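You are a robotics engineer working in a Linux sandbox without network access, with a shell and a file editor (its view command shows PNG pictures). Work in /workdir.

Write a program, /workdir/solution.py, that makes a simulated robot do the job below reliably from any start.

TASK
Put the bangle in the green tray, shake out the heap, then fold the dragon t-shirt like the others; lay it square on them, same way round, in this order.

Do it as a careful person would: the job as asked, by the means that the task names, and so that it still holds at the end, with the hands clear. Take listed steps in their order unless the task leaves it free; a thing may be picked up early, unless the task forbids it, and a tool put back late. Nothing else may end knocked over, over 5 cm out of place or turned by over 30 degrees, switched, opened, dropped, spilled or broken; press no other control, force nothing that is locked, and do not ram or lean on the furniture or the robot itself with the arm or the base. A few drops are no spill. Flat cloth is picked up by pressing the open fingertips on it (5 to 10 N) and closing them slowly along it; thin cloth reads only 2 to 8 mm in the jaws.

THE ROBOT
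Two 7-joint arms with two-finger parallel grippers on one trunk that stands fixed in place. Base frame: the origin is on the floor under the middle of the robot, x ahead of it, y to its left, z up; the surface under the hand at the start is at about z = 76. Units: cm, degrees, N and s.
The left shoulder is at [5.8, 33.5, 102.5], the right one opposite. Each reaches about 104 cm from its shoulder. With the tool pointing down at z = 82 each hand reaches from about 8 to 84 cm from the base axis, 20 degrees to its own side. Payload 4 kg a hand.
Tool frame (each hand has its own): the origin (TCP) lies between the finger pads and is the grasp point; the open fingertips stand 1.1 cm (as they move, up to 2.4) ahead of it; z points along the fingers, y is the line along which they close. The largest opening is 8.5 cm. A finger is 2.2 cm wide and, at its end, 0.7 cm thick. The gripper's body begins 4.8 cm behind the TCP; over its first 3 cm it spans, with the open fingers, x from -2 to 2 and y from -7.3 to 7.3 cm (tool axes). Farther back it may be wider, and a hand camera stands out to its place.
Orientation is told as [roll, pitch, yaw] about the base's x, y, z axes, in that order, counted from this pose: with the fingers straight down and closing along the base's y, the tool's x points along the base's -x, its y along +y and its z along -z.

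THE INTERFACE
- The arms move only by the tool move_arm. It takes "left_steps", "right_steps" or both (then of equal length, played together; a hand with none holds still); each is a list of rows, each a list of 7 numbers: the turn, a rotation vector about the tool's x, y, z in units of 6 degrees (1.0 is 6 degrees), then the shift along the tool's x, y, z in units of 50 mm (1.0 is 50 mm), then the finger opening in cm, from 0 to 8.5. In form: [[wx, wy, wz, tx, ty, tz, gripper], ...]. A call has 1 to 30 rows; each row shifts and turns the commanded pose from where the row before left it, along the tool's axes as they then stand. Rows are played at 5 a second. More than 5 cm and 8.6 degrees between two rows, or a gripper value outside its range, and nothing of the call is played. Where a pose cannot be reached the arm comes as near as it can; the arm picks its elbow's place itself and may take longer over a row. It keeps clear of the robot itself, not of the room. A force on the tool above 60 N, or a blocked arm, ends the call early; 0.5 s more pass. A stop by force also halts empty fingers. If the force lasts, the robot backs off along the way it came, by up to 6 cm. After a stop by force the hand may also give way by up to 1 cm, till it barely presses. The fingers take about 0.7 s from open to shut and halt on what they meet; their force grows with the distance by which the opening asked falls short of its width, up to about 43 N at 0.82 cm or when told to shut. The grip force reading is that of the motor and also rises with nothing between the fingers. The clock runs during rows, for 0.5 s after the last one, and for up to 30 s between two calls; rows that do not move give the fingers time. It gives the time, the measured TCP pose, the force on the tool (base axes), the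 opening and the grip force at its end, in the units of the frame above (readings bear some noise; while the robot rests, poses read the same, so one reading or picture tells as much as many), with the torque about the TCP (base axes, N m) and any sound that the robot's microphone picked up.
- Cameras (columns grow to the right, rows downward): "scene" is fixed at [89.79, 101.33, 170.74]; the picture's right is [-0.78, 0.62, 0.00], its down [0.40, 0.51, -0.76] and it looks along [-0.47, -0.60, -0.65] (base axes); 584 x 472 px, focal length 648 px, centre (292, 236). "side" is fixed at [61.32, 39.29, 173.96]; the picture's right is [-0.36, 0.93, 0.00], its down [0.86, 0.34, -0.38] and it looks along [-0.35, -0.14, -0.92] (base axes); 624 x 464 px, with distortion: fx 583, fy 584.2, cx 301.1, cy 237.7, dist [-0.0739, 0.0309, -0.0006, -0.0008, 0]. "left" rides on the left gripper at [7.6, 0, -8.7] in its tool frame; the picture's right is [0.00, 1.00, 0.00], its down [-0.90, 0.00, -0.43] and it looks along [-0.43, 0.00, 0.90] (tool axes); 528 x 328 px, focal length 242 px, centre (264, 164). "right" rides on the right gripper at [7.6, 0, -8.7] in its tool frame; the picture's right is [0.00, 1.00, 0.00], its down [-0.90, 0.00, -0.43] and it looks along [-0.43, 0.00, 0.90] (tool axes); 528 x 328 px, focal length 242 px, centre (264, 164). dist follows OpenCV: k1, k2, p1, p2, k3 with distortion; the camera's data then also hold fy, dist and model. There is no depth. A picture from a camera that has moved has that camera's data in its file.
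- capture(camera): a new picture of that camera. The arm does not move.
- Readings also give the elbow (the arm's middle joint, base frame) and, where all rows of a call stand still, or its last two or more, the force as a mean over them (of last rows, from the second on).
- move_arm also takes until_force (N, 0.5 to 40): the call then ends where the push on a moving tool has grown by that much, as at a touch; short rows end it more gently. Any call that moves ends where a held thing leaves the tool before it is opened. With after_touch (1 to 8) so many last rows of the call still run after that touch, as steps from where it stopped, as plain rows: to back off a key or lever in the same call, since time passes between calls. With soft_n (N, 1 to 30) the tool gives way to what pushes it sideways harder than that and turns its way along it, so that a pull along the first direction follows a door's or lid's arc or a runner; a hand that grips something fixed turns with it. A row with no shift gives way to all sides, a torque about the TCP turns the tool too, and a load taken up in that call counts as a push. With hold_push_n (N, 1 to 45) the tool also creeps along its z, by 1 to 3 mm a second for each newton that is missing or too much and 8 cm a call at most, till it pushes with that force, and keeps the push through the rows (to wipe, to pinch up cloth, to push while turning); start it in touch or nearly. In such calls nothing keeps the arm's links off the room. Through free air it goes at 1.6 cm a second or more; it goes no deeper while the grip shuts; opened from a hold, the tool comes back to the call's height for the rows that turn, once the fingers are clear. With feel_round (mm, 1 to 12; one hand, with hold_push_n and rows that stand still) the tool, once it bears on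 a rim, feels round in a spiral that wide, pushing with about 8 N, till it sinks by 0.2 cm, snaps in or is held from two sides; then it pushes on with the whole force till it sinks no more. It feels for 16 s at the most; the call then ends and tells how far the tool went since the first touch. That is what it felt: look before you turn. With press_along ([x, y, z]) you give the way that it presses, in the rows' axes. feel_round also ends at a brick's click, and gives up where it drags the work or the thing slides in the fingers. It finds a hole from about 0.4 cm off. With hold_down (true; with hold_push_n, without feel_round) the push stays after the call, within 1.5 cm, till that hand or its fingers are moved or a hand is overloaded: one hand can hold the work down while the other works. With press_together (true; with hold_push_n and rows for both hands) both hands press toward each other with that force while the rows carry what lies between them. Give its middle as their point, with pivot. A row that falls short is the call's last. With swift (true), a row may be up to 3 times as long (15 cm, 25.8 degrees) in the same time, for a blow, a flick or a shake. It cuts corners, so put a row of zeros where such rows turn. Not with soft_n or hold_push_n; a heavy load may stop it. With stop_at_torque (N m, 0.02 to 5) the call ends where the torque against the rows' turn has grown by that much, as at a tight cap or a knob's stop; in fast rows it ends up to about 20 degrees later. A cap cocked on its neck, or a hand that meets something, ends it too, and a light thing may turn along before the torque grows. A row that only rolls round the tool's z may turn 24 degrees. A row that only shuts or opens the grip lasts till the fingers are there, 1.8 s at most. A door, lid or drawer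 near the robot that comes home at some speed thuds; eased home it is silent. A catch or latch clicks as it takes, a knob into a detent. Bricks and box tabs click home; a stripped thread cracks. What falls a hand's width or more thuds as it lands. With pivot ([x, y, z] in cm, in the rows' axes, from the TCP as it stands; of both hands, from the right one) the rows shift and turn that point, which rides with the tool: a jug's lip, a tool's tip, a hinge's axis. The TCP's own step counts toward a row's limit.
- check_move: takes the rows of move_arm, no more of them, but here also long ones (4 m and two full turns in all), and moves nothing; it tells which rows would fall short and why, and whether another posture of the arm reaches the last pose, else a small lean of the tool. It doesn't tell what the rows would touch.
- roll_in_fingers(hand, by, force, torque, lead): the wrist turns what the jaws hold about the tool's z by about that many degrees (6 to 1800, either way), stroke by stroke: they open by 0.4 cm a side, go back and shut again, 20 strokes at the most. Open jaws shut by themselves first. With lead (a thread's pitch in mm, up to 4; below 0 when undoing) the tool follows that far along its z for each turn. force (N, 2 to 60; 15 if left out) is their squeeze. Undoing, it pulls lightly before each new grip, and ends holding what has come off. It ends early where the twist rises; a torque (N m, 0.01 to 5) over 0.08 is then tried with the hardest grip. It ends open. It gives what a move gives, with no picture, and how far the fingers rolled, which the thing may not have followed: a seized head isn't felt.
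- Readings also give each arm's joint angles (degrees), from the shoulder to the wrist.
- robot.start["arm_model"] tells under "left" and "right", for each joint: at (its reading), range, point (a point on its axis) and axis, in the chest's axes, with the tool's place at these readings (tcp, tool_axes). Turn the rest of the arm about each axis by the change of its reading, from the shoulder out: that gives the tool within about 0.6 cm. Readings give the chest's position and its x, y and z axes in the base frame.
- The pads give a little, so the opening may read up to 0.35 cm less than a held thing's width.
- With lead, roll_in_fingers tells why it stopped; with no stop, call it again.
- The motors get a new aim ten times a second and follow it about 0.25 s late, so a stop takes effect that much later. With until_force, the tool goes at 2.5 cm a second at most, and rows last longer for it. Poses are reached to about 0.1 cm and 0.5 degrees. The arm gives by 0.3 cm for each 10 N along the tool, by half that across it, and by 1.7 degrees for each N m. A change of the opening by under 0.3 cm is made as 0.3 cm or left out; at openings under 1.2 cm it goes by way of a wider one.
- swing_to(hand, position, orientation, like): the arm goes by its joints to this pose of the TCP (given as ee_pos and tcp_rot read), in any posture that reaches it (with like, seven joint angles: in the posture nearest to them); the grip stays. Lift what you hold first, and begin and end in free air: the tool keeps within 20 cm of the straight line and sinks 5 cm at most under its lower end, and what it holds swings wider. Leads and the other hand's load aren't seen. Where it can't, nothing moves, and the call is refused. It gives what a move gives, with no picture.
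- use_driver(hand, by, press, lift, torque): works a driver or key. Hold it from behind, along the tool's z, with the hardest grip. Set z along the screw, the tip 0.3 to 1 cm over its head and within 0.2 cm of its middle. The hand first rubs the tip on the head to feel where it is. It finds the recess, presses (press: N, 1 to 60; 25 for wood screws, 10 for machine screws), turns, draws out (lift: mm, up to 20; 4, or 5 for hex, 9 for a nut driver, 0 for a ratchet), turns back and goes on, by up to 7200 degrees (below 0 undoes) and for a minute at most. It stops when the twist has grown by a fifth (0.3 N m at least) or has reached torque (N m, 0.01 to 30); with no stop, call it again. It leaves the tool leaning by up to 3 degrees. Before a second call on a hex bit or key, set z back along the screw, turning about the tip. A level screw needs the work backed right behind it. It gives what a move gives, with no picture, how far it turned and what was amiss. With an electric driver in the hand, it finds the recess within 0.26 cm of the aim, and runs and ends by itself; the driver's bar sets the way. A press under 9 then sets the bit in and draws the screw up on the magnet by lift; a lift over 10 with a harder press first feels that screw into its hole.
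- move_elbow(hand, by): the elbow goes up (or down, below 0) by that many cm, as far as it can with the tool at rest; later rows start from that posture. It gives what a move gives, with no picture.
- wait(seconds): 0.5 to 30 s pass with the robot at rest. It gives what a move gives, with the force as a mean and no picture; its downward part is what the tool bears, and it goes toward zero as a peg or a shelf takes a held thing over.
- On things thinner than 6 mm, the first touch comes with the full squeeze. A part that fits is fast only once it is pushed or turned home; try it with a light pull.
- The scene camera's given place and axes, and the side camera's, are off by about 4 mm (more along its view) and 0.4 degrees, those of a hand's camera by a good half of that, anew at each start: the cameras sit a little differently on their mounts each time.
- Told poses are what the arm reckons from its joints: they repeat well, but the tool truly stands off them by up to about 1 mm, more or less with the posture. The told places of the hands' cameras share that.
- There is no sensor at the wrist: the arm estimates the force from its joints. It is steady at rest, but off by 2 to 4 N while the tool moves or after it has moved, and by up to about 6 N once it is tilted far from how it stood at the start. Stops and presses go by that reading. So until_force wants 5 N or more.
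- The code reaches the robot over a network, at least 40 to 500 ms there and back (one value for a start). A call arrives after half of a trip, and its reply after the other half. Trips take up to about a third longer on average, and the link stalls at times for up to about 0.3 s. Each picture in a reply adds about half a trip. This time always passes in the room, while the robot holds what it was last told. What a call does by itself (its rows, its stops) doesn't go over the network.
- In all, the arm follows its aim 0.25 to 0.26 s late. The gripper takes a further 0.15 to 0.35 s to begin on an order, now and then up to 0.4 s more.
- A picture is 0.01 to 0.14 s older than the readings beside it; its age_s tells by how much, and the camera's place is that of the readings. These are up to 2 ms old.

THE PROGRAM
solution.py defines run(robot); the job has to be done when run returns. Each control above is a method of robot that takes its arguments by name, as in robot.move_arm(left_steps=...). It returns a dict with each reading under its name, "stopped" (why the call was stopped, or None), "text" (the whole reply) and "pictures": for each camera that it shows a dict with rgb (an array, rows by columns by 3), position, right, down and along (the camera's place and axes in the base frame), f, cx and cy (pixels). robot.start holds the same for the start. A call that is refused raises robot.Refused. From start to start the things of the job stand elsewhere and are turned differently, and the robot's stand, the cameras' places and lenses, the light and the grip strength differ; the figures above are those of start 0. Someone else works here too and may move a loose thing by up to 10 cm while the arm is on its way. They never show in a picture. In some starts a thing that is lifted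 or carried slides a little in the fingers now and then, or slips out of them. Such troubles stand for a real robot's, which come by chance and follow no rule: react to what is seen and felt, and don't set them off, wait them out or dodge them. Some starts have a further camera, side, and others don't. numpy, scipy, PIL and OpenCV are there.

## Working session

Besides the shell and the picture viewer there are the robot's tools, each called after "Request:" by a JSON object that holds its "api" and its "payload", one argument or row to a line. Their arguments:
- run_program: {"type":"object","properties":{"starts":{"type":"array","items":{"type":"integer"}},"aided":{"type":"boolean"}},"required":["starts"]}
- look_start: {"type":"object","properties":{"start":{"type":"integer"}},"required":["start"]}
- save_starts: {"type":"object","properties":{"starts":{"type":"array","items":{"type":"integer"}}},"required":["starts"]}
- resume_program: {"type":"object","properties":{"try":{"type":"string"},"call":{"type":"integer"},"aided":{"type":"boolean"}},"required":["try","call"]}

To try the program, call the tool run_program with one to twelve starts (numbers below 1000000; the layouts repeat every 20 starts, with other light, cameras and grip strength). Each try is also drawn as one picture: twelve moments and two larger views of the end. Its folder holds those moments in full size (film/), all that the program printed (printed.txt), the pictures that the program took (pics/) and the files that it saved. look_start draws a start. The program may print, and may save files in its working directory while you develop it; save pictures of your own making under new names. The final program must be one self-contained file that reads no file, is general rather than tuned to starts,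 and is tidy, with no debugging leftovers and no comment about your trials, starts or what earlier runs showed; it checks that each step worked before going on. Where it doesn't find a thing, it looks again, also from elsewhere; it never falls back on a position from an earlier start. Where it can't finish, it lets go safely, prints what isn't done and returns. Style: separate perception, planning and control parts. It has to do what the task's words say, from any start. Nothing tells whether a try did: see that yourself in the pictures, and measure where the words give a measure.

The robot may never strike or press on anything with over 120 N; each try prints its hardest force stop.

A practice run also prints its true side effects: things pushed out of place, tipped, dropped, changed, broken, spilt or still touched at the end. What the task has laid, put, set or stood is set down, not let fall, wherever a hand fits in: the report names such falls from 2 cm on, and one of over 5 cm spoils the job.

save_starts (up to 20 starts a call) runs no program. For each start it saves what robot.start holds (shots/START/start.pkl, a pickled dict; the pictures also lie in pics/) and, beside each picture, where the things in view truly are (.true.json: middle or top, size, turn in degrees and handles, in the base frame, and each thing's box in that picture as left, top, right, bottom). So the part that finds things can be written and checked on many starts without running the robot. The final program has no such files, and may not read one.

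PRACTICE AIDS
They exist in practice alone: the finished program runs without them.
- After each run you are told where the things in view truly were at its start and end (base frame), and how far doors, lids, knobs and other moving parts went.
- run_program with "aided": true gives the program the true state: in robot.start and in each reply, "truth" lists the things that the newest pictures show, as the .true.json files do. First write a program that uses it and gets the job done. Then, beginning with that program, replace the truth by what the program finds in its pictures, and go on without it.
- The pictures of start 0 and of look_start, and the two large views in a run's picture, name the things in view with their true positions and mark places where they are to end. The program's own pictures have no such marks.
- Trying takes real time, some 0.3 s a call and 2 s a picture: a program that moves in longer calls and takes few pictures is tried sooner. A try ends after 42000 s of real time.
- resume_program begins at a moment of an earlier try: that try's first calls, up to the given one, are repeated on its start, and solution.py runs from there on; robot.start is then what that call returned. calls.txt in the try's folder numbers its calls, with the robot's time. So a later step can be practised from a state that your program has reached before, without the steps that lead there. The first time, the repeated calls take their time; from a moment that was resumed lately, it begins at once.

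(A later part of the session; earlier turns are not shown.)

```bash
        if all(grips.values()) and abs(wrap(heading + 90)) < 85 and norm(places[1] - places[0]) > 25:
            return grips, side == wearers_left
    return None


def first_flap_lies_well(shirt, width):
    """Whether the shirt lies smooth and face down, with its far side turned in where it should be."""
    return shirt.misfit < 0.075 and not shirt.face_up and abs(wrap(shirt.heading + 100)) < 40 \
        and abs(wrap(shirt.flap)) < 5 and abs(shirt.beyond((width / 2, 62))) < 2.5
E
cat > src/p3_control.py <<'E'


# ------------------------------------------------------------------- control

READING_ZERO = Rotation.from_matrix(np.diag([-1.0, 1.0, -1.0]))
WIDE_OPEN, EMPTY_GAP = 8.5, 0.08


class Mishap(Exception):
    """A move or a grip failed in a way that a new try may mend."""


class Arms:
    """Moves the hands by poses of their fingertips."""

    def __init__(self, robot):
        self.robot, self.reading, self.floor = robot, robot.start, None
        self.opening = {hand: min(self.gap(hand), WIDE_OPEN) for hand in HANDS}

    def gap(self, hand):
        return self.reading[f"{hand}_finger_gap"]

    def push(self, hand):
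        return self.reading[f"{hand}_force"][2]

    def holds(self, hand):
        return self.opening[hand] == 0 and self.gap(hand) > EMPTY_GAP

    def rotation(self, hand):
        return Rotation.from_euler("xyz", self.reading[f"{hand}_tcp_rot"], degrees=True) * READING_ZERO

    def pose(self, hand):
        fingers = self.rotation(hand).apply([0, 0, 1])
        lean = np.degrees(np.arccos(np.clip(-fingers[2], -1, 1))) * unit(bearing(fingers))
        yaw = bearing((FINGERS_DOWN * attitude(0, lean).inv() * self.rotation(hand)).apply([1, 0, 0]))
        point = self.reading[f"{hand}_ee_pos"] + TCP_TO_TIP * fingers
        radial = bearing(outward(hand, point))
        return Pose(point, radial + wrap(yaw - radial), lean)

    def picture(self, hand):
        return self.robot.capture(camera=hand)["pictures"][hand]

    def swing(self, hand, pose):
        """Goes to a pose by the joints, into the posture with the elbow up and the wrist unwound."""
        rotation = attitude(pose.yaw, pose.lean)
        base = bearing(outward(hand, pose.point)) * (1 if hand == "right" else -1)
        self.reading = self.robot.swing_to(
            hand=hand, position=(pose.point - rotation.apply([0, 0, TCP_TO_TIP])).tolist(),
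            orientation=(rotation * READING_ZERO).as_euler("xyz", degrees=True).tolist(), like=[float(base), 15, 0, 40, 0, 100, 0])

    def play(self, steps, **options):
        """Plays (fingertip point, rotation, opening) steps, one a row."""
        stride = 2.97 if options.get("swift") else 0.99
        for first in range(0, len(next(iter(steps.values()))), 30):
            rows = {f"{hand}_steps": self.rows(hand, path[first:first + 30], stride) for hand, path in steps.items()}
            self.reading = self.robot.move_arm(**rows, **options)
            self.opening.update({hand: rows[f"{hand}_steps"][-1][6] for hand in steps})
            if "out of reach" in self.reading["text"]:
                raise Mishap("a hand fell short")
            if self.reading["stopped"]:
                if "until_force" in options:
                    return
                raise Mishap(self.reading["stopped"])

    def rows(self, hand, path, stride):
        point, rotation, rows = np.array(self.reading[f"{hand}_ee_pos"]), self.rotation(hand), []
        for tip, aim, opening in path:
            turn = (rotation.inv() * aim).as_rotvec(degrees=True)
            shift = rotation.inv().apply(tip - aim.apply([0, 0, TCP_TO_TIP]) - point)
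            turn, shift = turn / max(1, norm(turn) / (8.6 * stride)), shift / max(1, norm(shift) / (5 * stride))
            rows.append([*(turn / 6).tolist(), *(shift / 5).tolist(), float(opening)])
            point, rotation = point + rotation.apply(shift), rotation * Rotation.from_rotvec(turn, degrees=True)
        return rows

    def above_floor(self, points, rotations, opening):
        if self.floor is None:
            return points
        gripper = points[..., None, :] + sag(rotations, opening)
        lacking = (lookup(self.floor, gripper) + 0.5 - gripper[..., 2]).max(-1)
        return points + np.multiply.outer(np.maximum(lacking, 0), [0, 0, 1])

    def move(self, routes, opening=None, speed=23.0, **options):
        """Takes hands through equally many poses each, at so many cm a second."""
        legs = len(next(iter(routes.values())))
        traces = {hand: trace(hand, [self.pose(hand), *routes.get(hand, [self.pose(hand)] * legs)]) for hand in HANDS}
        keep_apart(traces)
        paths, time = {}, 1e-6
        for hand in routes:
            points, yaws, leans = traces[hand]
            rotations = attitude(yaws, leans)
            points = self.above_floor(points, rotations, self.opening[hand] if opening is None else opening)
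            turns = np.degrees((rotations[:-1].inv() * rotations[1:]).magnitude())
            time = np.maximum(time, np.maximum(norm(np.diff(points, axis=0)) / speed, turns / max(40, 1.7 * speed)))
            paths[hand] = points, rotations
        time = np.r_[0, np.cumsum(time)]
        beats = np.linspace(0, time[-1], int(np.ceil(5 * time[-1])) + 1)[1:]
        self.play({hand: [(np.array([np.interp(beat, time, column) for column in points.T]), rotation,
                           self.opening[hand] if opening is None else opening)
                          for beat, rotation in zip(beats, Slerp(time, rotations)(beats))]
                   for hand, (points, rotations) in paths.items()}, **({"swift": True} if speed > 24 else {}), **options)

    def set_fingers(self, hands, opening):
        self.play({hand: [(self.pose(hand).point, self.rotation(hand), opening)] for hand in hands})

    def touching(self, hand, point, opening, lift):
        """The step that has the lowest corner of the fingers that far over a point."""
        rotation = self.rotation(hand)
        return point + [0, 0, lift - sag(rotation, opening)[:4, 2].min()], rotation, opening

    def pinch(self, grips, opening=4.5, thickness=0.1):
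        """Presses the open fingertips on the cloth and shuts them along it."""
        self.move({hand: [grip.moved(up=12), grip.moved(up=4)] for hand, grip in grips.items()}, opening, speed=45)
        for _ in range(2):
            free = {hand: self.push(hand) for hand in grips}
            self.play({hand: [self.touching(hand, grip.point, opening, thickness + lift) for lift in (1.5, 0.4, -0.2)]
                       for hand, grip in grips.items()})
            lifts = {hand: thickness - 0.2 + np.clip(0.03 * (self.push(hand) - free[hand] - 8), -0.3, 1.5) for hand in grips}
            self.play({hand: [self.touching(hand, grip.point, share * opening, lifts[hand]) for share in (1, 0.75, 0.5, 0.27, 0)]
                       for hand, grip in grips.items()})
            grips = {hand: grip for hand, grip in grips.items() if not self.holds(hand)}
            if not grips:
                return
            opening, thickness = opening + 2, thickness - 0.2
            self.move({hand: [grip.moved(up=3)] for hand, grip in grips.items()})
            self.set_fingers(grips, opening)
        raise Mishap("the fingers came up empty")

    def check_hold(self, hands):
        if not all(self.holds(hand) for hand in hands):
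            raise Mishap("the cloth slipped out")

    def stretch(self, by):
        """Moves the hands apart till the cloth between them pulls; gives the span."""
        apart = unit(bearing(self.pose("left").point - self.pose("right").point)) * by / 2
        self.move({"left": [self.pose("left").moved(apart)], "right": [self.pose("right").moved(-apart)]}, speed=2.5, until_force=5.5)
        self.check_hold(HANDS)
        return norm(self.pose("left").point - self.pose("right").point)

    def shake(self, hands, heading, angle):
        """Flicks the hands from their wrists, three times."""
        steps = {}
        for hand in hands:
            tip, rotation = self.pose(hand).point, self.rotation(hand)
            flicked = Rotation.from_rotvec([*(angle * unit(heading - 90)), 0], degrees=True) * rotation
            out = tip + flicked.apply([0, 0, WRIST_TO_TIP]) - rotation.apply([0, 0, WRIST_TO_TIP])
            steps[hand] = 3 * (2 * [(out, flicked, 0)] + 2 * [(tip, rotation, 0)])
        self.play(steps, swift=True)
        self.check_hold(hands)

    def release(self, hands, stroke=(0, 0), opening=3.5):
        """Opens the fingers, strokes the pinched edge down with them and lifts them off."""
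        steps = {}
        for hand in hands:
            rotation = self.rotation(hand)
            tip = self.above_floor(self.pose(hand).point, rotation, opening)
            shares = ((0, 0), (0.35, 0), (0.7, 0), (1, 0.3), (1, 3), (1, 7)) if any(stroke) else ((0, 0), (0, 3), (0, 7))
            steps[hand] = [(tip + [*(share * np.array(stroke)), up], rotation, opening) for share, up in shares]
        self.play(steps)
E
cat > src/p4_job.py <<'E'


# ------------------------------------------------------------------- the job

LOOKOUT = {"left": viewpoint(60, 30, 148), "right": viewpoint(31, -4, 147)}
RIGHT_ASIDE = Pose(np.array([40, -45, 122.0]), 0)


class Job:
    def __init__(self, robot):
        self.arms = Arms(robot)
        self.table = self.room = self.pile = None

    def look(self):
        self.arms.move({hand: [pose] for hand, pose in LOOKOUT.items()}, WIDE_OPEN, speed=50)
        return [self.arms.picture(hand) for hand in HANDS]

    def see_shirt(self):
        return self.table.shirt(self.look())

    def search(self, finder, name, near=None):
        """Looks for a small thing from close by, if its place is roughly known, then from farther off."""
        views = [] if near is None else [Pose(np.array([*near, TABLE + height]), 0) for height in (12, 32)]
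        for pose in views + [viewpoint(x, y, 140) for x, y in ((32, 42), (50, 30), (26, 60))]:
            self.arms.move({"left": [pose]}, WIDE_OPEN, speed=40)
            found = finder(self.arms.picture("left"))
            if found is not None:
                return found
        raise GiveUp(f"the {name} is not to be seen")

    def put_bangle_away(self):
        for hand in ("right", "left"):
            self.arms.swing(hand, LOOKOUT[hand])
        tray = self.search(find_tray, "tray")
        bangle = self.search(find_bangle, "bangle")
        for _ in range(7):
            bangle = self.search(find_bangle, "bangle", bangle)
            if norm(bangle - tray.mean(0)) < 2.3:
                return
            try:
                self.carry_bangle(bangle, tray)
            except Mishap:
                self.arms.release(["left"], opening=2)
            self.arms.move({"left": [self.arms.pose("left").moved(up=8)]})
            tray = self.search(find_tray, "tray")
            bangle = self.search(find_bangle, "bangle")
        raise GiveUp("the bangle would not go into the tray")

    def carry_bangle(self, bangle, tray):
        """Takes the bangle by its wall and sets it down in the middle of the tray."""
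        arms = self.arms
        yaw = wrap(bearing(tray.mean(0) - bangle), 180)
        wall = 3.35 * unit(yaw + 90)
        arms.move({"left": [over(bangle + wall, 3.5, yaw)]}, 4, speed=40)
        arms.move({"left": [over(bangle + wall, 0.4)]}, until_force=8)
        if arms.pose("left").point[2] > TABLE + 1.2:
            raise Mishap("the fingers met something")
        arms.set_fingers(["left"], 0)
        arms.move({"left": [over(bangle + wall, 3.9)]}, speed=10)
        for _ in range(4):
            arms.check_hold(["left"])
            aim = tray.mean(0)
            arms.move({"left": [over(aim + wall, 3.9)]}, speed=15)
            tray = follow_tray(arms.picture("left"), tray)
            if norm(tray.mean(0) - aim) < 1:
                break
        arms.move({"left": [over(tray.mean(0) + wall, 1.0)]}, until_force=6)
        arms.release(["left"], opening=1.8)

    def survey(self):
        pictures = self.look()
        self.table = Table(pictures)
        self.room = Room(self.table)
        self.arms.floor = self.room.floor
        self.measure_pile(GRID[self.table.heap].mean(0), pictures[1])

    def measure_pile(self, near, picture):
        mask = find_pile(picture, PILE_TOP - 0.5, near)
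        if mask is None:
            raise GiveUp("the pile is not to be seen")
        self.pile = box_round(mask)
        self.pile.length += 1.0
        self.pile.width += 0.4

    def look_at_pile(self):
        x, y = self.pile.middle
        self.arms.move({"left": [LOOKOUT["left"]], "right": [viewpoint(x - 3, y + 2, 138)]}, WIDE_OPEN, speed=50)
        return self.arms.picture("right")

    def take_heap(self, sight):
        """Takes the top of the heap with the left hand, going deeper till the fingers catch cloth."""
        top = sight.inside(GRID[filled(hull(sight.cloth))].mean(0))
        yaw = bearing(top - SHOULDER["left"][:2])
        for height in (8, 4, 0.5):
            self.arms.move({"left": [over(top, 18, yaw), over(top, height)], "right": [RIGHT_ASIDE] * 2}, WIDE_OPEN, speed=40)
            self.arms.set_fingers(["left"], 0)
            if self.arms.holds("left"):
                return
        raise Mishap("the heap gave no hold")

    def take_end(self, sight, place):
        inward = bearing(GRID[sight.cloth & (norm(GRID - place) < 10)].mean(0) - place)
        grip = grip_pose("left", place, inward)
        if grip is None or not self.room.is_clear(place):
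            self.take_heap(sight)
            return False
        self.arms.move({"left": [grip.moved(up=14)], "right": [RIGHT_ASIDE]}, 5, speed=45)
        self.arms.pinch({"left": grip}, 5)
        return True

    def draw_out(self):
        """Lifts what the left hand holds, shakes it and lays it in a line; gives the way the hand went."""
        line, start = self.room.for_line(), self.arms.pose("left").point[:2]
        top, end = line.place((0, -78)), line.place((0, 0))
        self.arms.move({"left": [over(start, 20), over(top, 82, -40)]}, speed=35)
        self.arms.shake(["left"], bearing(top - SHOULDER["left"][:2]), -16)
        self.arms.move({"left": [over(line.place((0, -35)), 35), over(end, 1, -40)]}, speed=30)
        self.arms.release(["left"], opening=5)
        return line.heading

    def hang_up(self, grips, frame, middle, height):
        """Pinches two places, hangs the shirt between the hands across a frame and shakes it; gives the span."""
        self.arms.pinch(grips)
        between = (grips["left"].point - grips["right"].point)[:2]
        turn, half = wrap(frame.heading + 90 - bearing(between)), norm(between) / 2 - 4
        routes = {}
        for hand, side in zip(HANDS, (1, -1)):
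            start, end = grips[hand].point[:2], frame.place(np.add(middle, (side * half, 0)))
            routes[hand] = [over(start + 0.15 * (end - start), 14), over(end, height, grips[hand].yaw + turn)]
        self.arms.move(routes, speed=32)
        span = self.arms.stretch(13) - 1.5
        self.arms.move({hand: [over(frame.place(np.add(middle, (side * span / 2, 0))), height)] for hand, side in zip(HANDS, (1, -1))})
        self.arms.shake(HANDS, frame.heading, 12)
        return span

    def spread(self, sight, heading):
        """Lays the shirt out by the two ends of its line; gives the way the hands went."""
        ends = sight.end(heading), sight.end(heading + 180)
        grips = {hand: grip_pose(hand, end, heading) for hand, end in zip(HANDS, ends)}
        if not all(grips.values()) or not all(map(self.room.is_clear, ends)) or norm(ends[0] - ends[1]) < 40:
            raise Mishap("the ends cannot be taken")
        frame = self.room.for_spread(norm(ends[0] - ends[1]))
        span = self.hang_up(grips, frame, (0, -52), 56)
        self.arms.move({hand: [over(frame.place((side * span / 2, ahead)), height) for ahead, height in ((-50, 48), (-10, 7), (0, 1))]
                        for hand, side in zip(HANDS, (1, -1))})
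        self.arms.release(HANDS, opening=5)
        return frame.heading

    def lay_by_side(self, grips, face_down):
        """Lays the shirt out flat by one side; if that puts it face down, the held side is then turned in."""
        shirt = self.room.for_shirt(self.pile.width)
        frame = Shirt(shirt.place((0, SHOULDER_HOLD[1])), shirt.heading + 90)
        span = self.hang_up(grips, frame, (27, -40), 65)
        crease, routes = self.pile.width / 2, {}
        for hand, left, out in (("left", span, HEM_HOLD[0]), ("right", 0, SHOULDER_HOLD[0])):
            way = [(out - 58, 58), (out - 14, 13), (out - 1, 4 if face_down else 1)]
            if face_down:
                way += [(crease + 3, 8.5), (crease - 5, 7), (2 * crease - out, 1.2)]
            routes[hand] = [over(frame.place((left, ahead)), height) for ahead, height in way]
        self.arms.move({hand: route[:3] for hand, route in routes.items()})
        if face_down:
            self.arms.move({hand: route[3:] for hand, route in routes.items()}, speed=16)
        self.arms.release(HANDS, (-3 if face_down else 0) * unit(frame.heading))
        return frame.heading

    def put_down(self):
        """Lays whatever the hands still hold on the free table and lets go."""
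        holding = [hand for hand in HANDS if self.arms.holds(hand)]
        if self.room and any(self.arms.pose(hand).point[2] > TABLE + 9 for hand in holding):
            frame = self.room.for_spread(60)
            places = {hand: frame.place((side * 15, -15)) for hand, side in zip(HANDS, (1, -1))}
            self.arms.move({hand: [over(places[hand], self.arms.pose(hand).point[2] - TABLE), over(places[hand], 4)]
                            if hand in holding else [over(SHOULDER[hand][:2] + [40, 0], 40)] * 2 for hand in HANDS})
        self.arms.release(HANDS)

    def open_out(self):
        """Shakes and lays the shirt till it lies face down with its far side turned in."""
        heading, last = None, "heap"
        for _ in range(16):
            sight = self.see_shirt()
            shirt = ShirtFit(sight).best() if last != "line" and area(sight.cloth) > 1500 else None
            known = shirt is not None and shirt.misfit < 0.16
            if known and first_flap_lies_well(shirt, self.pile.width):
                return shirt, sight
            side = known and side_holds(shirt, sight, self.room)
            corners = [free_hold(shirt, sight, HEM_HOLD * [u, 1]) for u in (1, -1)] if known else []
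            corners = [place for place in corners if place is not None and grip_pose("left", place, 0)]
            try:
                if side:
                    heading, last = self.lay_by_side(*side), "laid"
                elif last == "line":
                    heading, last = self.spread(sight, heading), "laid"
                elif last == "heap" and not corners:
                    self.take_heap(sight)
                    heading, last = self.draw_out(), "laid"
                else:
                    by_corner = self.take_end(sight, corners[0] if corners else sight.end(heading + 180))
                    heading, last = self.draw_out(), "line" if by_corner else "laid"
            except Mishap:
                self.put_down()
                last = "heap"
        raise GiveUp("the shirt would not lie flat")

    def fold_near_side(self, shirt, sight):
        """Turns the near side in, parallel to the far crease; gives the long strip."""
        normal, offset = -unit(shirt.flap), self.pile.width - shirt.crease
        inward = unit(shirt.heading + 90 - shirt.flap)
        line = shirt.place(normal * offset) @ inward
        choices = {"left": [HEM_HOLD + [0, up] for up in (0, 3, 6, 9)], "right": np.linspace(SLEEVE_HOLD, (22, 58), 6)}
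        grips, routes = {}, {}
        for hand in HANDS:
            places = [sight.inside(shirt.place(point * [-1, 1])) for point in choices[hand]]
            place = next(filter(self.room.is_clear, places), None)
            grips[hand] = place is not None and grip_pose(hand, place, shirt.heading)
            if not grips[hand]:
                raise Mishap("the near side cannot be taken")
            radius = line - place @ inward
            routes[hand] = [over(place + inward * radius * (1 - np.cos(angle)), 1.2 + 0.75 * radius * np.sin(angle))
                            for angle in np.radians((30, 60, 90, 120, 150, 180))]
        self.arms.pinch(grips)
        self.arms.move(routes, speed=18)
        self.arms.check_hold(HANDS)
        self.arms.release(HANDS, 3 * inward)
        return self.see_stack(shirt.heading)

    def see_stack(self, heading):
        sight = self.see_shirt()
        stack = box_round(opened(sight.cloth, 2))
        stack.heading = heading + wrap(stack.heading - heading, 180)
        return stack, sight

    def corner_grips(self, stack, sight, along, yaws):
        """Grips on the two corners at one end of a stack, with the left hand nearer to the robot."""
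        places = [sight.inside(stack.place(along, side * (stack.width / 2 - CORNER_INSET)), 1.8) for side in (1, -1)]
        grips = {hand: grip_pose(hand, place, yaw) for hand, place, yaw in zip(HANDS, sorted(places, key=lambda p: p[0]), yaws)}
        if not all(grips.values()):
            raise Mishap("a corner is out of reach")
        return grips

    def carry(self, grips, stack, way, speed):
        """Takes two held corners through (along, height) stations on a stack's middle line."""
        between = (grips["left"].point - grips["right"].point)[:2]
        turn = wrap(stack.heading + 90 - bearing(between))
        self.arms.move({hand: [grips[hand].moved(up=4)] + [over(stack.place(along, side * norm(between) / 2), height, grips[hand].yaw + turn)
                                                           for along, height in way]
                        for hand, side in zip(HANDS, (1, -1))}, speed=speed)
        self.arms.check_hold(HANDS)

    def fold_across(self, strip, sight):
        """Lifts the strip by its shoulders and lays it back over its own lower end."""
        packet = self.room.for_packet(strip, self.pile)
        grips = self.corner_grips(strip, sight, strip.length - 3, 2 * [strip.heading + 90])
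        self.arms.pinch(grips, thickness=0.3)
        top = packet.length - 3
        self.carry(grips, packet, [(22, 38), (10, 52), (0, top + 2), (0.55 * top, 0.6 * top), (top, 1.3)], 20)
        self.arms.release(HANDS, 3.5 * unit(packet.heading))
        return self.see_stack(packet.heading)

    def lay_on_pile(self, packet, sight):
        """Draws the packet onto the pile by its folded end."""
        self.measure_pile(self.pile.middle, self.look_at_pile())
        grips = self.corner_grips(packet, sight, 2.3, (packet.heading, packet.heading + 90))
        self.arms.pinch(grips, thickness=0.6)
        height = PILE_TOP - TABLE
        self.carry(grips, self.pile, [(self.pile.length, height + 7), (12, height + 4), (2.3, height + 1)], 14)
        self.arms.release(HANDS)
        self.look()
        self.look_at_pile()

    def fold_shirt(self):
        self.survey()
        for _ in range(3):
            try:
                strip, sight = self.fold_near_side(*self.open_out())
                self.lay_on_pile(*self.fold_across(strip, sight))
                return
            except Mishap:
                self.put_down()
        raise GiveUp("the folds would not come out neatly")


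def run(robot):
    job = Job(robot)
    steps = [("the bangle is not in the tray", job.put_bangle_away), ("the t-shirt is not folded on the pile", job.fold_shirt)]
    for done, (_, step) in enumerate(steps):
        try:
            step()
        except (GiveUp, Mishap, robot.Refused) as reason:
            print(f"Not done ({reason}):", "; ".join(text for text, _ in steps[done:]))
            return
E
cat > dev/hooks.py <<'E'


# ======== DEV HOOKS (not part of the final program)
import json as _json, time as _time, sys as _sys, traceback as _tb
CAP = 260
class _Cut(BaseException): pass
def _L(*a):
    with open('log.txt', 'a') as f: print(*a, file=f)
def _tag():
    f = _sys._getframe(2); names = []
    while f:
        if type(f.f_locals.get('self')).__name__ in ('Job', 'Arms') and f.f_code.co_name not in ('play', 'picture', 'move', 'fold_shirt', 'look', 'see_shirt', 'see_stack', '<listcomp>'): names.append(f.f_code.co_name)
        f = f.f_back
    return '.'.join(names[::-1])
class _Robot:
    def __init__(s, r): s.r = r; s.start = r.start; s.Refused = r.Refused; s.t0 = _time.time(); s.n = 0; s.meta = {}; s.t = 0; s.t1 = None; s.last = {}
    def note(s, r, tag, n=''):
        s.n += 1; s.last = r; dt = r['time_s'] - s.t; s.t = r['time_s']
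        _L(f"{s.n} [{_time.time()-s.t0:.0f}] t={s.t:.1f} +{dt:.1f} {tag} {n}", *[f"{h[0]}{np.round(r[h+'_ee_pos'],1).tolist()} F{np.round(r[h+'_force']).astype(int).tolist()} g{r[h+'_finger_gap']} q{np.round(r[h+'_joint angles']).astype(int).tolist()}".replace(', ', ',') for h in HANDS], r['stopped'] or '', *[l for l in r['text'].split('\n') if not l.startswith(('left_', 'right_', 'time_s', 'chest')) and 'allow a turn' not in l])
        return r
    def move_arm(s, **k):
        tag = _tag(); r = s.note(s.r.move_arm(**k), tag, len(k.get('left_steps') or k.get('right_steps')))
        if tag.endswith(EXTRA):
            for cam in ('scene', 'left', 'right'): s.save(cam, 'x.' + tag)
        return r
    def swing_to(s, **k): return s.note(s.r.swing_to(**k), _tag())
    def wait(s, **k): return s.note(s.r.wait(**k), _tag())
    def __getattr__(s, n): return getattr(s.r, n)
    def save(s, cam, tag):
        r = s.r.capture(camera=cam); s.n += 1
        _L(f"{s.n} cap {cam} {tag}", *[(t['own_corners'], t['lies_open']) for t in r.get('truth', []) if 'dragon' in t['name'] and cam == 'right'])
        p = dict(r['pictures'][cam]); cv2.imwrite(f'c{s.n:03d}_{cam}_{tag}.png', p.pop('rgb')[..., ::-1])
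        s.meta[s.n] = dict(cam=cam, tag=tag, pic=p, truth=r.get('truth'), t=s.t)
        _json.dump(s.meta, open('meta.json', 'w'), default=lambda a: a.tolist()); return r
    def capture(s, camera):
        tag = _tag(); r = s.save(camera, tag)
        if tag == 'open_out' and camera == 'right':
            s.t1 = s.t1 or s.t
            if s.t - s.t1 > CAP: raise _Cut()
        return r
EXTRA = ('hang_up.shake', 'fold_across.pinch_', 'carry', 'fold_near_side', 'lay_by_side')
def _logged(owner, name):
    f = getattr(owner, name) if owner else globals()[name]
    def g(*a, **k):
        r = f(*a, **k)
        with np.printoptions(precision=1, suppress=True, legacy='1.25'): _L('  >', name, str(r[0] if name == 'see_stack' else r)[:400])
        return r
    setattr(owner, name, g) if owner else globals().__setitem__(name, g)
for _o, _n in ((ShirtFit, 'best'), (Room, 'best_frame'), (None, 'side_holds'), (None, 'box_round'), (None, 'find_bangle'), (None, 'follow_tray')): _logged(_o, _n)
Mishap.__init__ = lambda s, *a: (_L('  ! Mishap', *a), Exception.__init__(s, *a))[1]
_run = run
def run(robot):
    try: _run(_Robot(robot))
    except _Cut: print('cut')
    except Exception: _L(_tb.format_exc()); print(_tb.format_exc()[-300:])
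E
cat > dev/build.sh <<'E'
#!/bin/sh
cd /workdir; if [ "$1" = final ]; then cat src/p*.py > solution.py; else cat src/p*.py dev/hooks.py $1 > solution.py; fi; python3 -c "import ast;ast.parse(open('solution.py').read())"; wc -l solution.py
E
chmod +x dev/build.sh; dev/build.sh
cat > dev/t_plan.py <<'E'
from view import *
ims=[]
for s in range(20):
    r=f'/workdir/runs/00{5+s//10}_start{s}'; P=load(r,'ref'); T=S.Table(P)
    tr={t['name']:t for p in P for t in p['meta']['truth']}
    T.taken&=S.norm(S.GRID-tr['bangle']['centre'][:2])>7; t=tr['bangle tray']
    T.taken=S.opened(T.taken,1)|S.filled(S.Stack(np.array(t['top'][:2]),t['yaw'],15,15).corners()); T.first[0].seen|=S.GRID[...,0]<100
    pile=S.box_round(S.find_pile(load(r,'pile')[0],79.6,S.GRID[T.heap].mean(0))); R=S.Room(T); im=rgbmap(P)
    f=R.for_line(); poly(im,f.place([(0,0),(0,-78)]),(0,0,0))
    f=R.for_spread(66); poly(im,f.place([(33,0),(12,-44),(-12,-44),(-33,0)]),(0,140,0))
    f=R.for_shirt(28.4); poly(im,f.place(S.OUTLINE),(255,0,0)); st=S.Stack(f.place((0,32.5)),f.heading,65,28.4); poly(im,st.corners(),(255,0,0))
    p=R.for_packet(st,pile); poly(im,p.corners(),(0,0,255)); print(s,f.heading,p.heading,round(pile.heading),end=' | ')
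    ims.append(up(im))
mont(ims,4,'/workdir/tmp/m.png',420,list(range(20)))
E
cd dev; python3 t_plan.py
```

```text
1129 solution.py
0 -109 82 92 | 1 -111 60 -88 | 2 -85 92 97 | 3 -107 60 -89 | 4 -101 88 92 | 5 -109 82 90 | 6 -105 60 -90 | 7 -83 92 93 | 8 -93 82 93 | 9 -107 84 91 | 10 -101 60 -90 | 11 -109 60 -89 | 12 -83 90 90 | 13 -81 92 90 | 14 -85 92 91 | 15 -111 82 91 | 16 -105 60 -90 | 17 -83 94 91 | 18 -95 88 91 | 19 -109 82 90 | 
```

View /workdir/tmp/m.png

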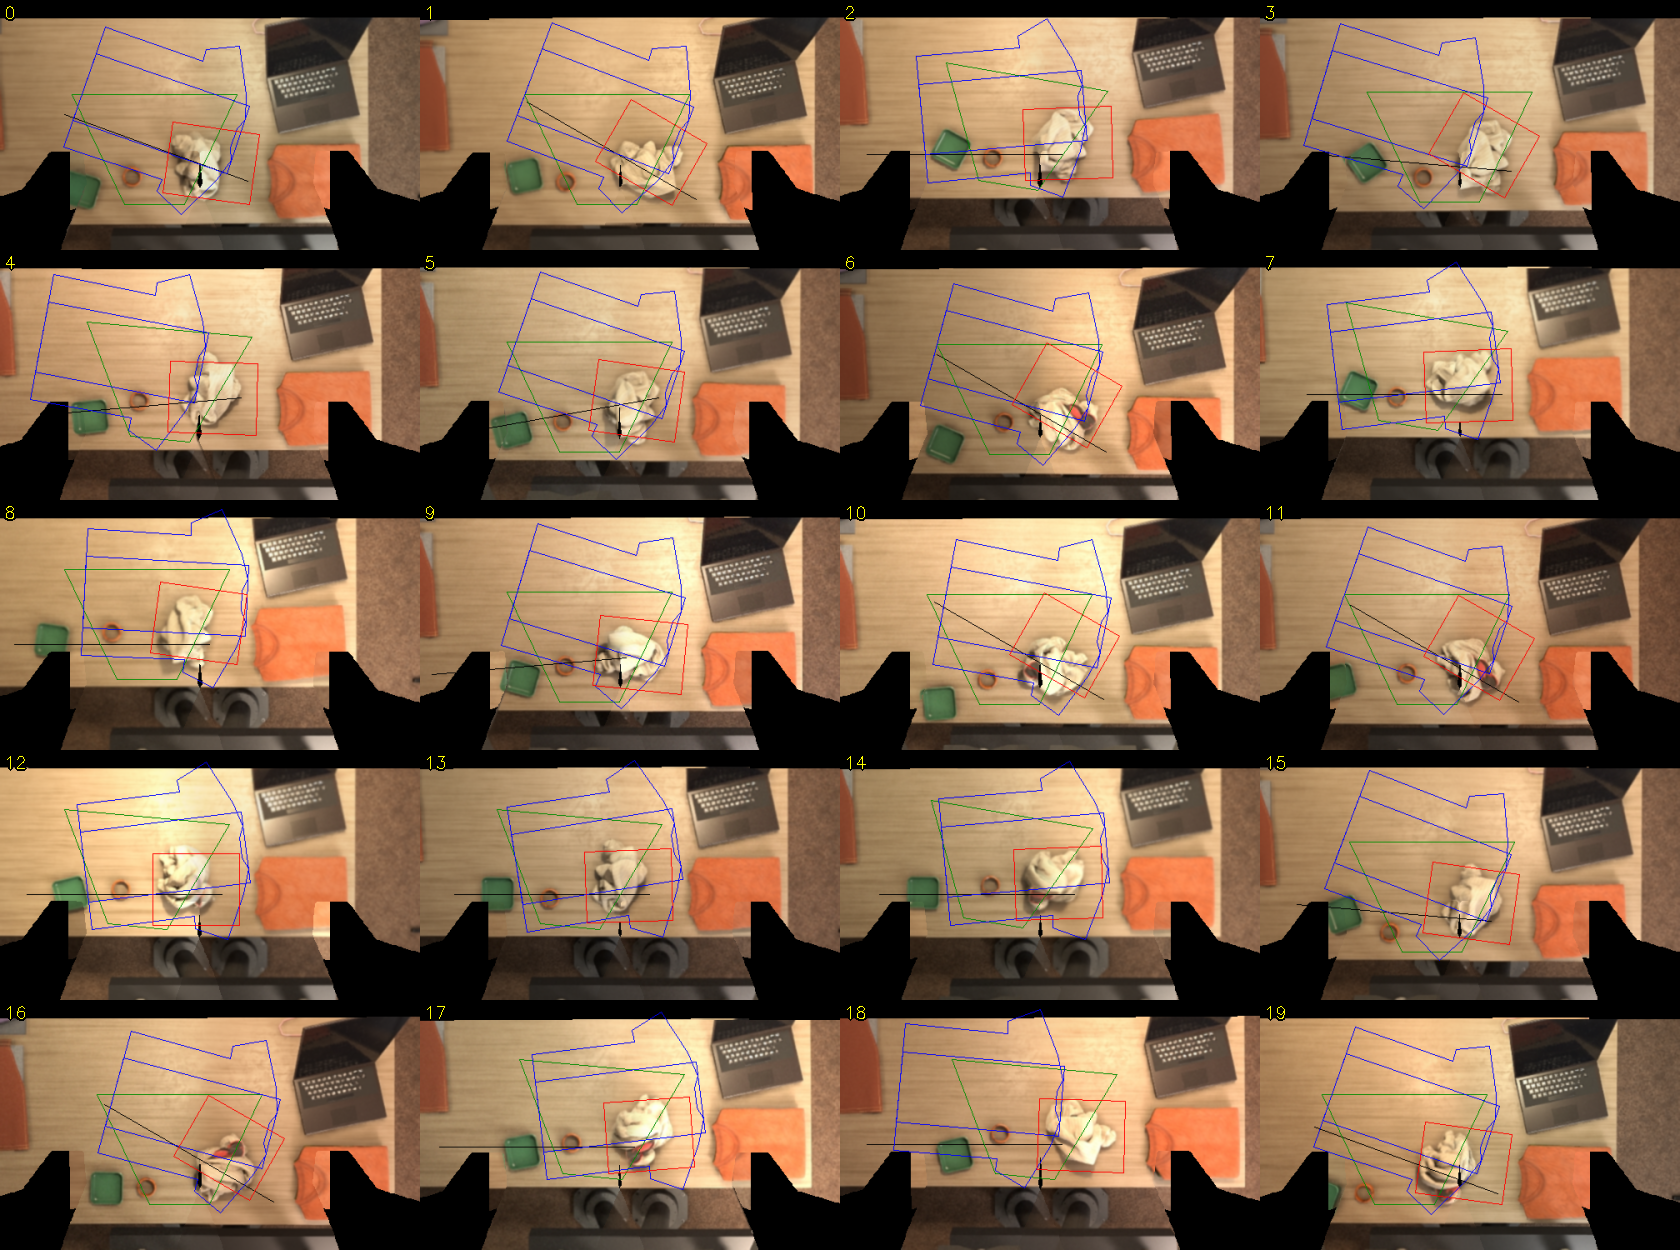

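```bash
cd /workdir && ls -la . src dev runs && wc -l src/* dev/*
```

```text
.:
total 96
drwxr-xr-x  9 agent agent  4096 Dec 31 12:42 .
drwxr-xr-x 22 root  root   4096 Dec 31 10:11 ..
drwxr-xr-x  2 agent agent  4096 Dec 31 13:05 dev
drwxr-xr-x  2 agent agent  4096 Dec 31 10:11 pics
drwxr-xr-x 43 agent agent  4096 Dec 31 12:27 runs
drwxr-xr-x 22 agent agent  4096 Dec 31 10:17 shots
-rw-r--r--  1 agent agent 55824 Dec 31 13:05 solution.py
drwxr-xr-x  2 agent agent  4096 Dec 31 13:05 src
drwxr-xr-x  3 agent agent  4096 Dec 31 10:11 start0
drwxr-xr-x  3 agent agent  4096 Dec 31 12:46 tmp

dev:
total 92
drwxr-xr-x 2 agent agent 4096 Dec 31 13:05 .
drwxr-xr-x 9 agent agent 4096 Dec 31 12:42 ..
-rw-r--r-- 1 agent agent 5419 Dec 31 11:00 base0.py
-rwxr-xr-x 1 agent agent  213 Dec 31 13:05 build.sh
-rw-r--r-- 1 agent agent  465 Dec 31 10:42 chroma.py
-rw-r--r-- 1 agent agent  974 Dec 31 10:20 e1.py
-rw-r--r-- 1 agent agent 1484 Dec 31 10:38 e2.py
-rw-r--r-- 1 agent agent 8598 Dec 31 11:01 e3.py
-rw-r--r-- 1 agent agent 5324 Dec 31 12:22 e4.py
-rw-r--r-- 1 agent agent 3290 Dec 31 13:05 hooks.py
-rw-r--r-- 1 agent agent 1796 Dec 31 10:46 ik.py
-rw-r--r-- 1 agent agent  787 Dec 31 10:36 kin.py
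-rw-r--r-- 1 agent agent 2174 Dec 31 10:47 mock.py
-rw-r--r-- 1 agent agent  907 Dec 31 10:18 mont.py
-rw-r--r-- 1 agent agent 1474 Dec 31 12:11 ortho.py
-rw-r--r-- 1 agent agent  936 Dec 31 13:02 t_fit4.py
-rw-r--r-- 1 agent agent  993 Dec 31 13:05 t_plan.py
-rw-r--r-- 1 agent agent 1119 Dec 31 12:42 t_survey.py
-rw-r--r-- 1 agent agent  927 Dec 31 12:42 view.py

runs:
total 172
drwxr-xr-x 43 agent agent 4096 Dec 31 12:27 .
drwxr-xr-x  9 agent agent 4096 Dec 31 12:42 ..
drwxr-xr-x  4 agent agent 4096 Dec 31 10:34 002_start0
drwxr-xr-x  4 agent agent 4096 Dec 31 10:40 003_start1
drwxr-xr-x  4 agent agent 4096 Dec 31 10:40 003_start12
drwxr-xr-x  4 agent agent 4096 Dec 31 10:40 003_start13
drwxr-xr-x  4 agent agent 4096 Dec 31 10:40 003_start18
drwxr-xr-x  4 agent agent 4096 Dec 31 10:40 003_start2
drwxr-xr-x  4 agent agent 4096 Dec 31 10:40 003_start6
drwxr-xr-x  4 agent agent 4096 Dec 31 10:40 003_start7
drwxr-xr-x  4 agent agent 4096 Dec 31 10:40 003_start8
drwxr-xr-x  4 agent agent 4096 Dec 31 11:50 004_start0
drwxr-xr-x  4 agent agent 4096 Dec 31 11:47 004_start1
drwxr-xr-x  4 agent agent 4096 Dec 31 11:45 004_start10
drwxr-xr-x  4 agent agent 4096 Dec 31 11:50 004_start11
drwxr-xr-x  4 agent agent 4096 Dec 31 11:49 004_start14
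drwxr-xr-x  4 agent agent 4096 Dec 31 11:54 004_start16
drwxr-xr-x  4 agent agent 4096 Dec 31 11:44 004_start19
drwxr-xr-x  4 agent agent 4096 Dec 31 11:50 004_start2
drwxr-xr-x  4 agent agent 4096 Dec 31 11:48 004_start3
drwxr-xr-x  4 agent agent 4096 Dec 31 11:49 004_start5
drwxr-xr-x  4 agent agent 4096 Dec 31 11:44 004_start6
drwxr-xr-x  4 agent agent 4096 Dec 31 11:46 004_start7
drwxr-xr-x  4 agent agent 4096 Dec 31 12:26 005_start0
drwxr-xr-x  4 agent agent 4096 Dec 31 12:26 005_start1
drwxr-xr-x  4 agent agent 4096 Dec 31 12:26 005_start2
drwxr-xr-x  4 agent agent 4096 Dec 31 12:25 005_start3
drwxr-xr-x  4 agent agent 4096 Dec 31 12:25 005_start4
drwxr-xr-x  4 agent agent 4096 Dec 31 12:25 005_start5
drwxr-xr-x  4 agent agent 4096 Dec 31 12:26 005_start6
drwxr-xr-x  4 agent agent 4096 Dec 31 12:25 005_start7
drwxr-xr-x  4 agent agent 4096 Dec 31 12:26 005_start8
drwxr-xr-x  4 agent agent 4096 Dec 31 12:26 005_start9
drwxr-xr-x  4 agent agent 4096 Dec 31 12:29 006_start10
drwxr-xr-x  4 agent agent 4096 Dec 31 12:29 006_start11
drwxr-xr-x  4 agent agent 4096 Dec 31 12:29 006_start12
drwxr-xr-x  4 agent agent 4096 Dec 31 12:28 006_start13
drwxr-xr-x  4 agent agent 4096 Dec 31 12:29 006_start14
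drwxr-xr-x  4 agent agent 4096 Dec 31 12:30 006_start15
drwxr-xr-x  4 agent agent 4096 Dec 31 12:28 006_start16
drwxr-xr-x  4 agent agent 4096 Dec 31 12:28 006_start17
drwxr-xr-x  4 agent agent 4096 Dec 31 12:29 006_start18
drwxr-xr-x  4 agent agent 4096 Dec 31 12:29 006_start19

src:
total 68
drwxr-xr-x 2 agent agent  4096 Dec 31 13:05 .
drwxr-xr-x 9 agent agent  4096 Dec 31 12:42 ..
-rw-r--r-- 1 agent agent  1055 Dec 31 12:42 p0_head.py
-rw-r--r-- 1 agent agent 15922 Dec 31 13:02 p1_perception.py
-rw-r--r-- 1 agent agent 12250 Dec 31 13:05 p2_planning.py
-rw-r--r-- 1 agent agent  8503 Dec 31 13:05 p3_control.py
-rw-r--r-- 1 agent agent 14804 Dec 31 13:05 p4_job.py
   38 src/p0_head.py
  354 src/p1_perception.py
  234 src/p2_planning.py
  158 src/p3_control.py
  290 src/p4_job.py
   98 dev/base0.py
    2 dev/build.sh
   11 dev/chroma.py
   20 dev/e1.py
   26 dev/e2.py
  127 dev/e3.py
   76 dev/e4.py
   55 dev/hooks.py
   36 dev/ik.py
   17 dev/kin.py
   36 dev/mock.py
   16 dev/mont.py
   26 dev/ortho.py
   16 dev/t_fit4.py
   14 dev/t_plan.py
   13 dev/t_survey.py
   14 dev/view.py
 1677 total
```

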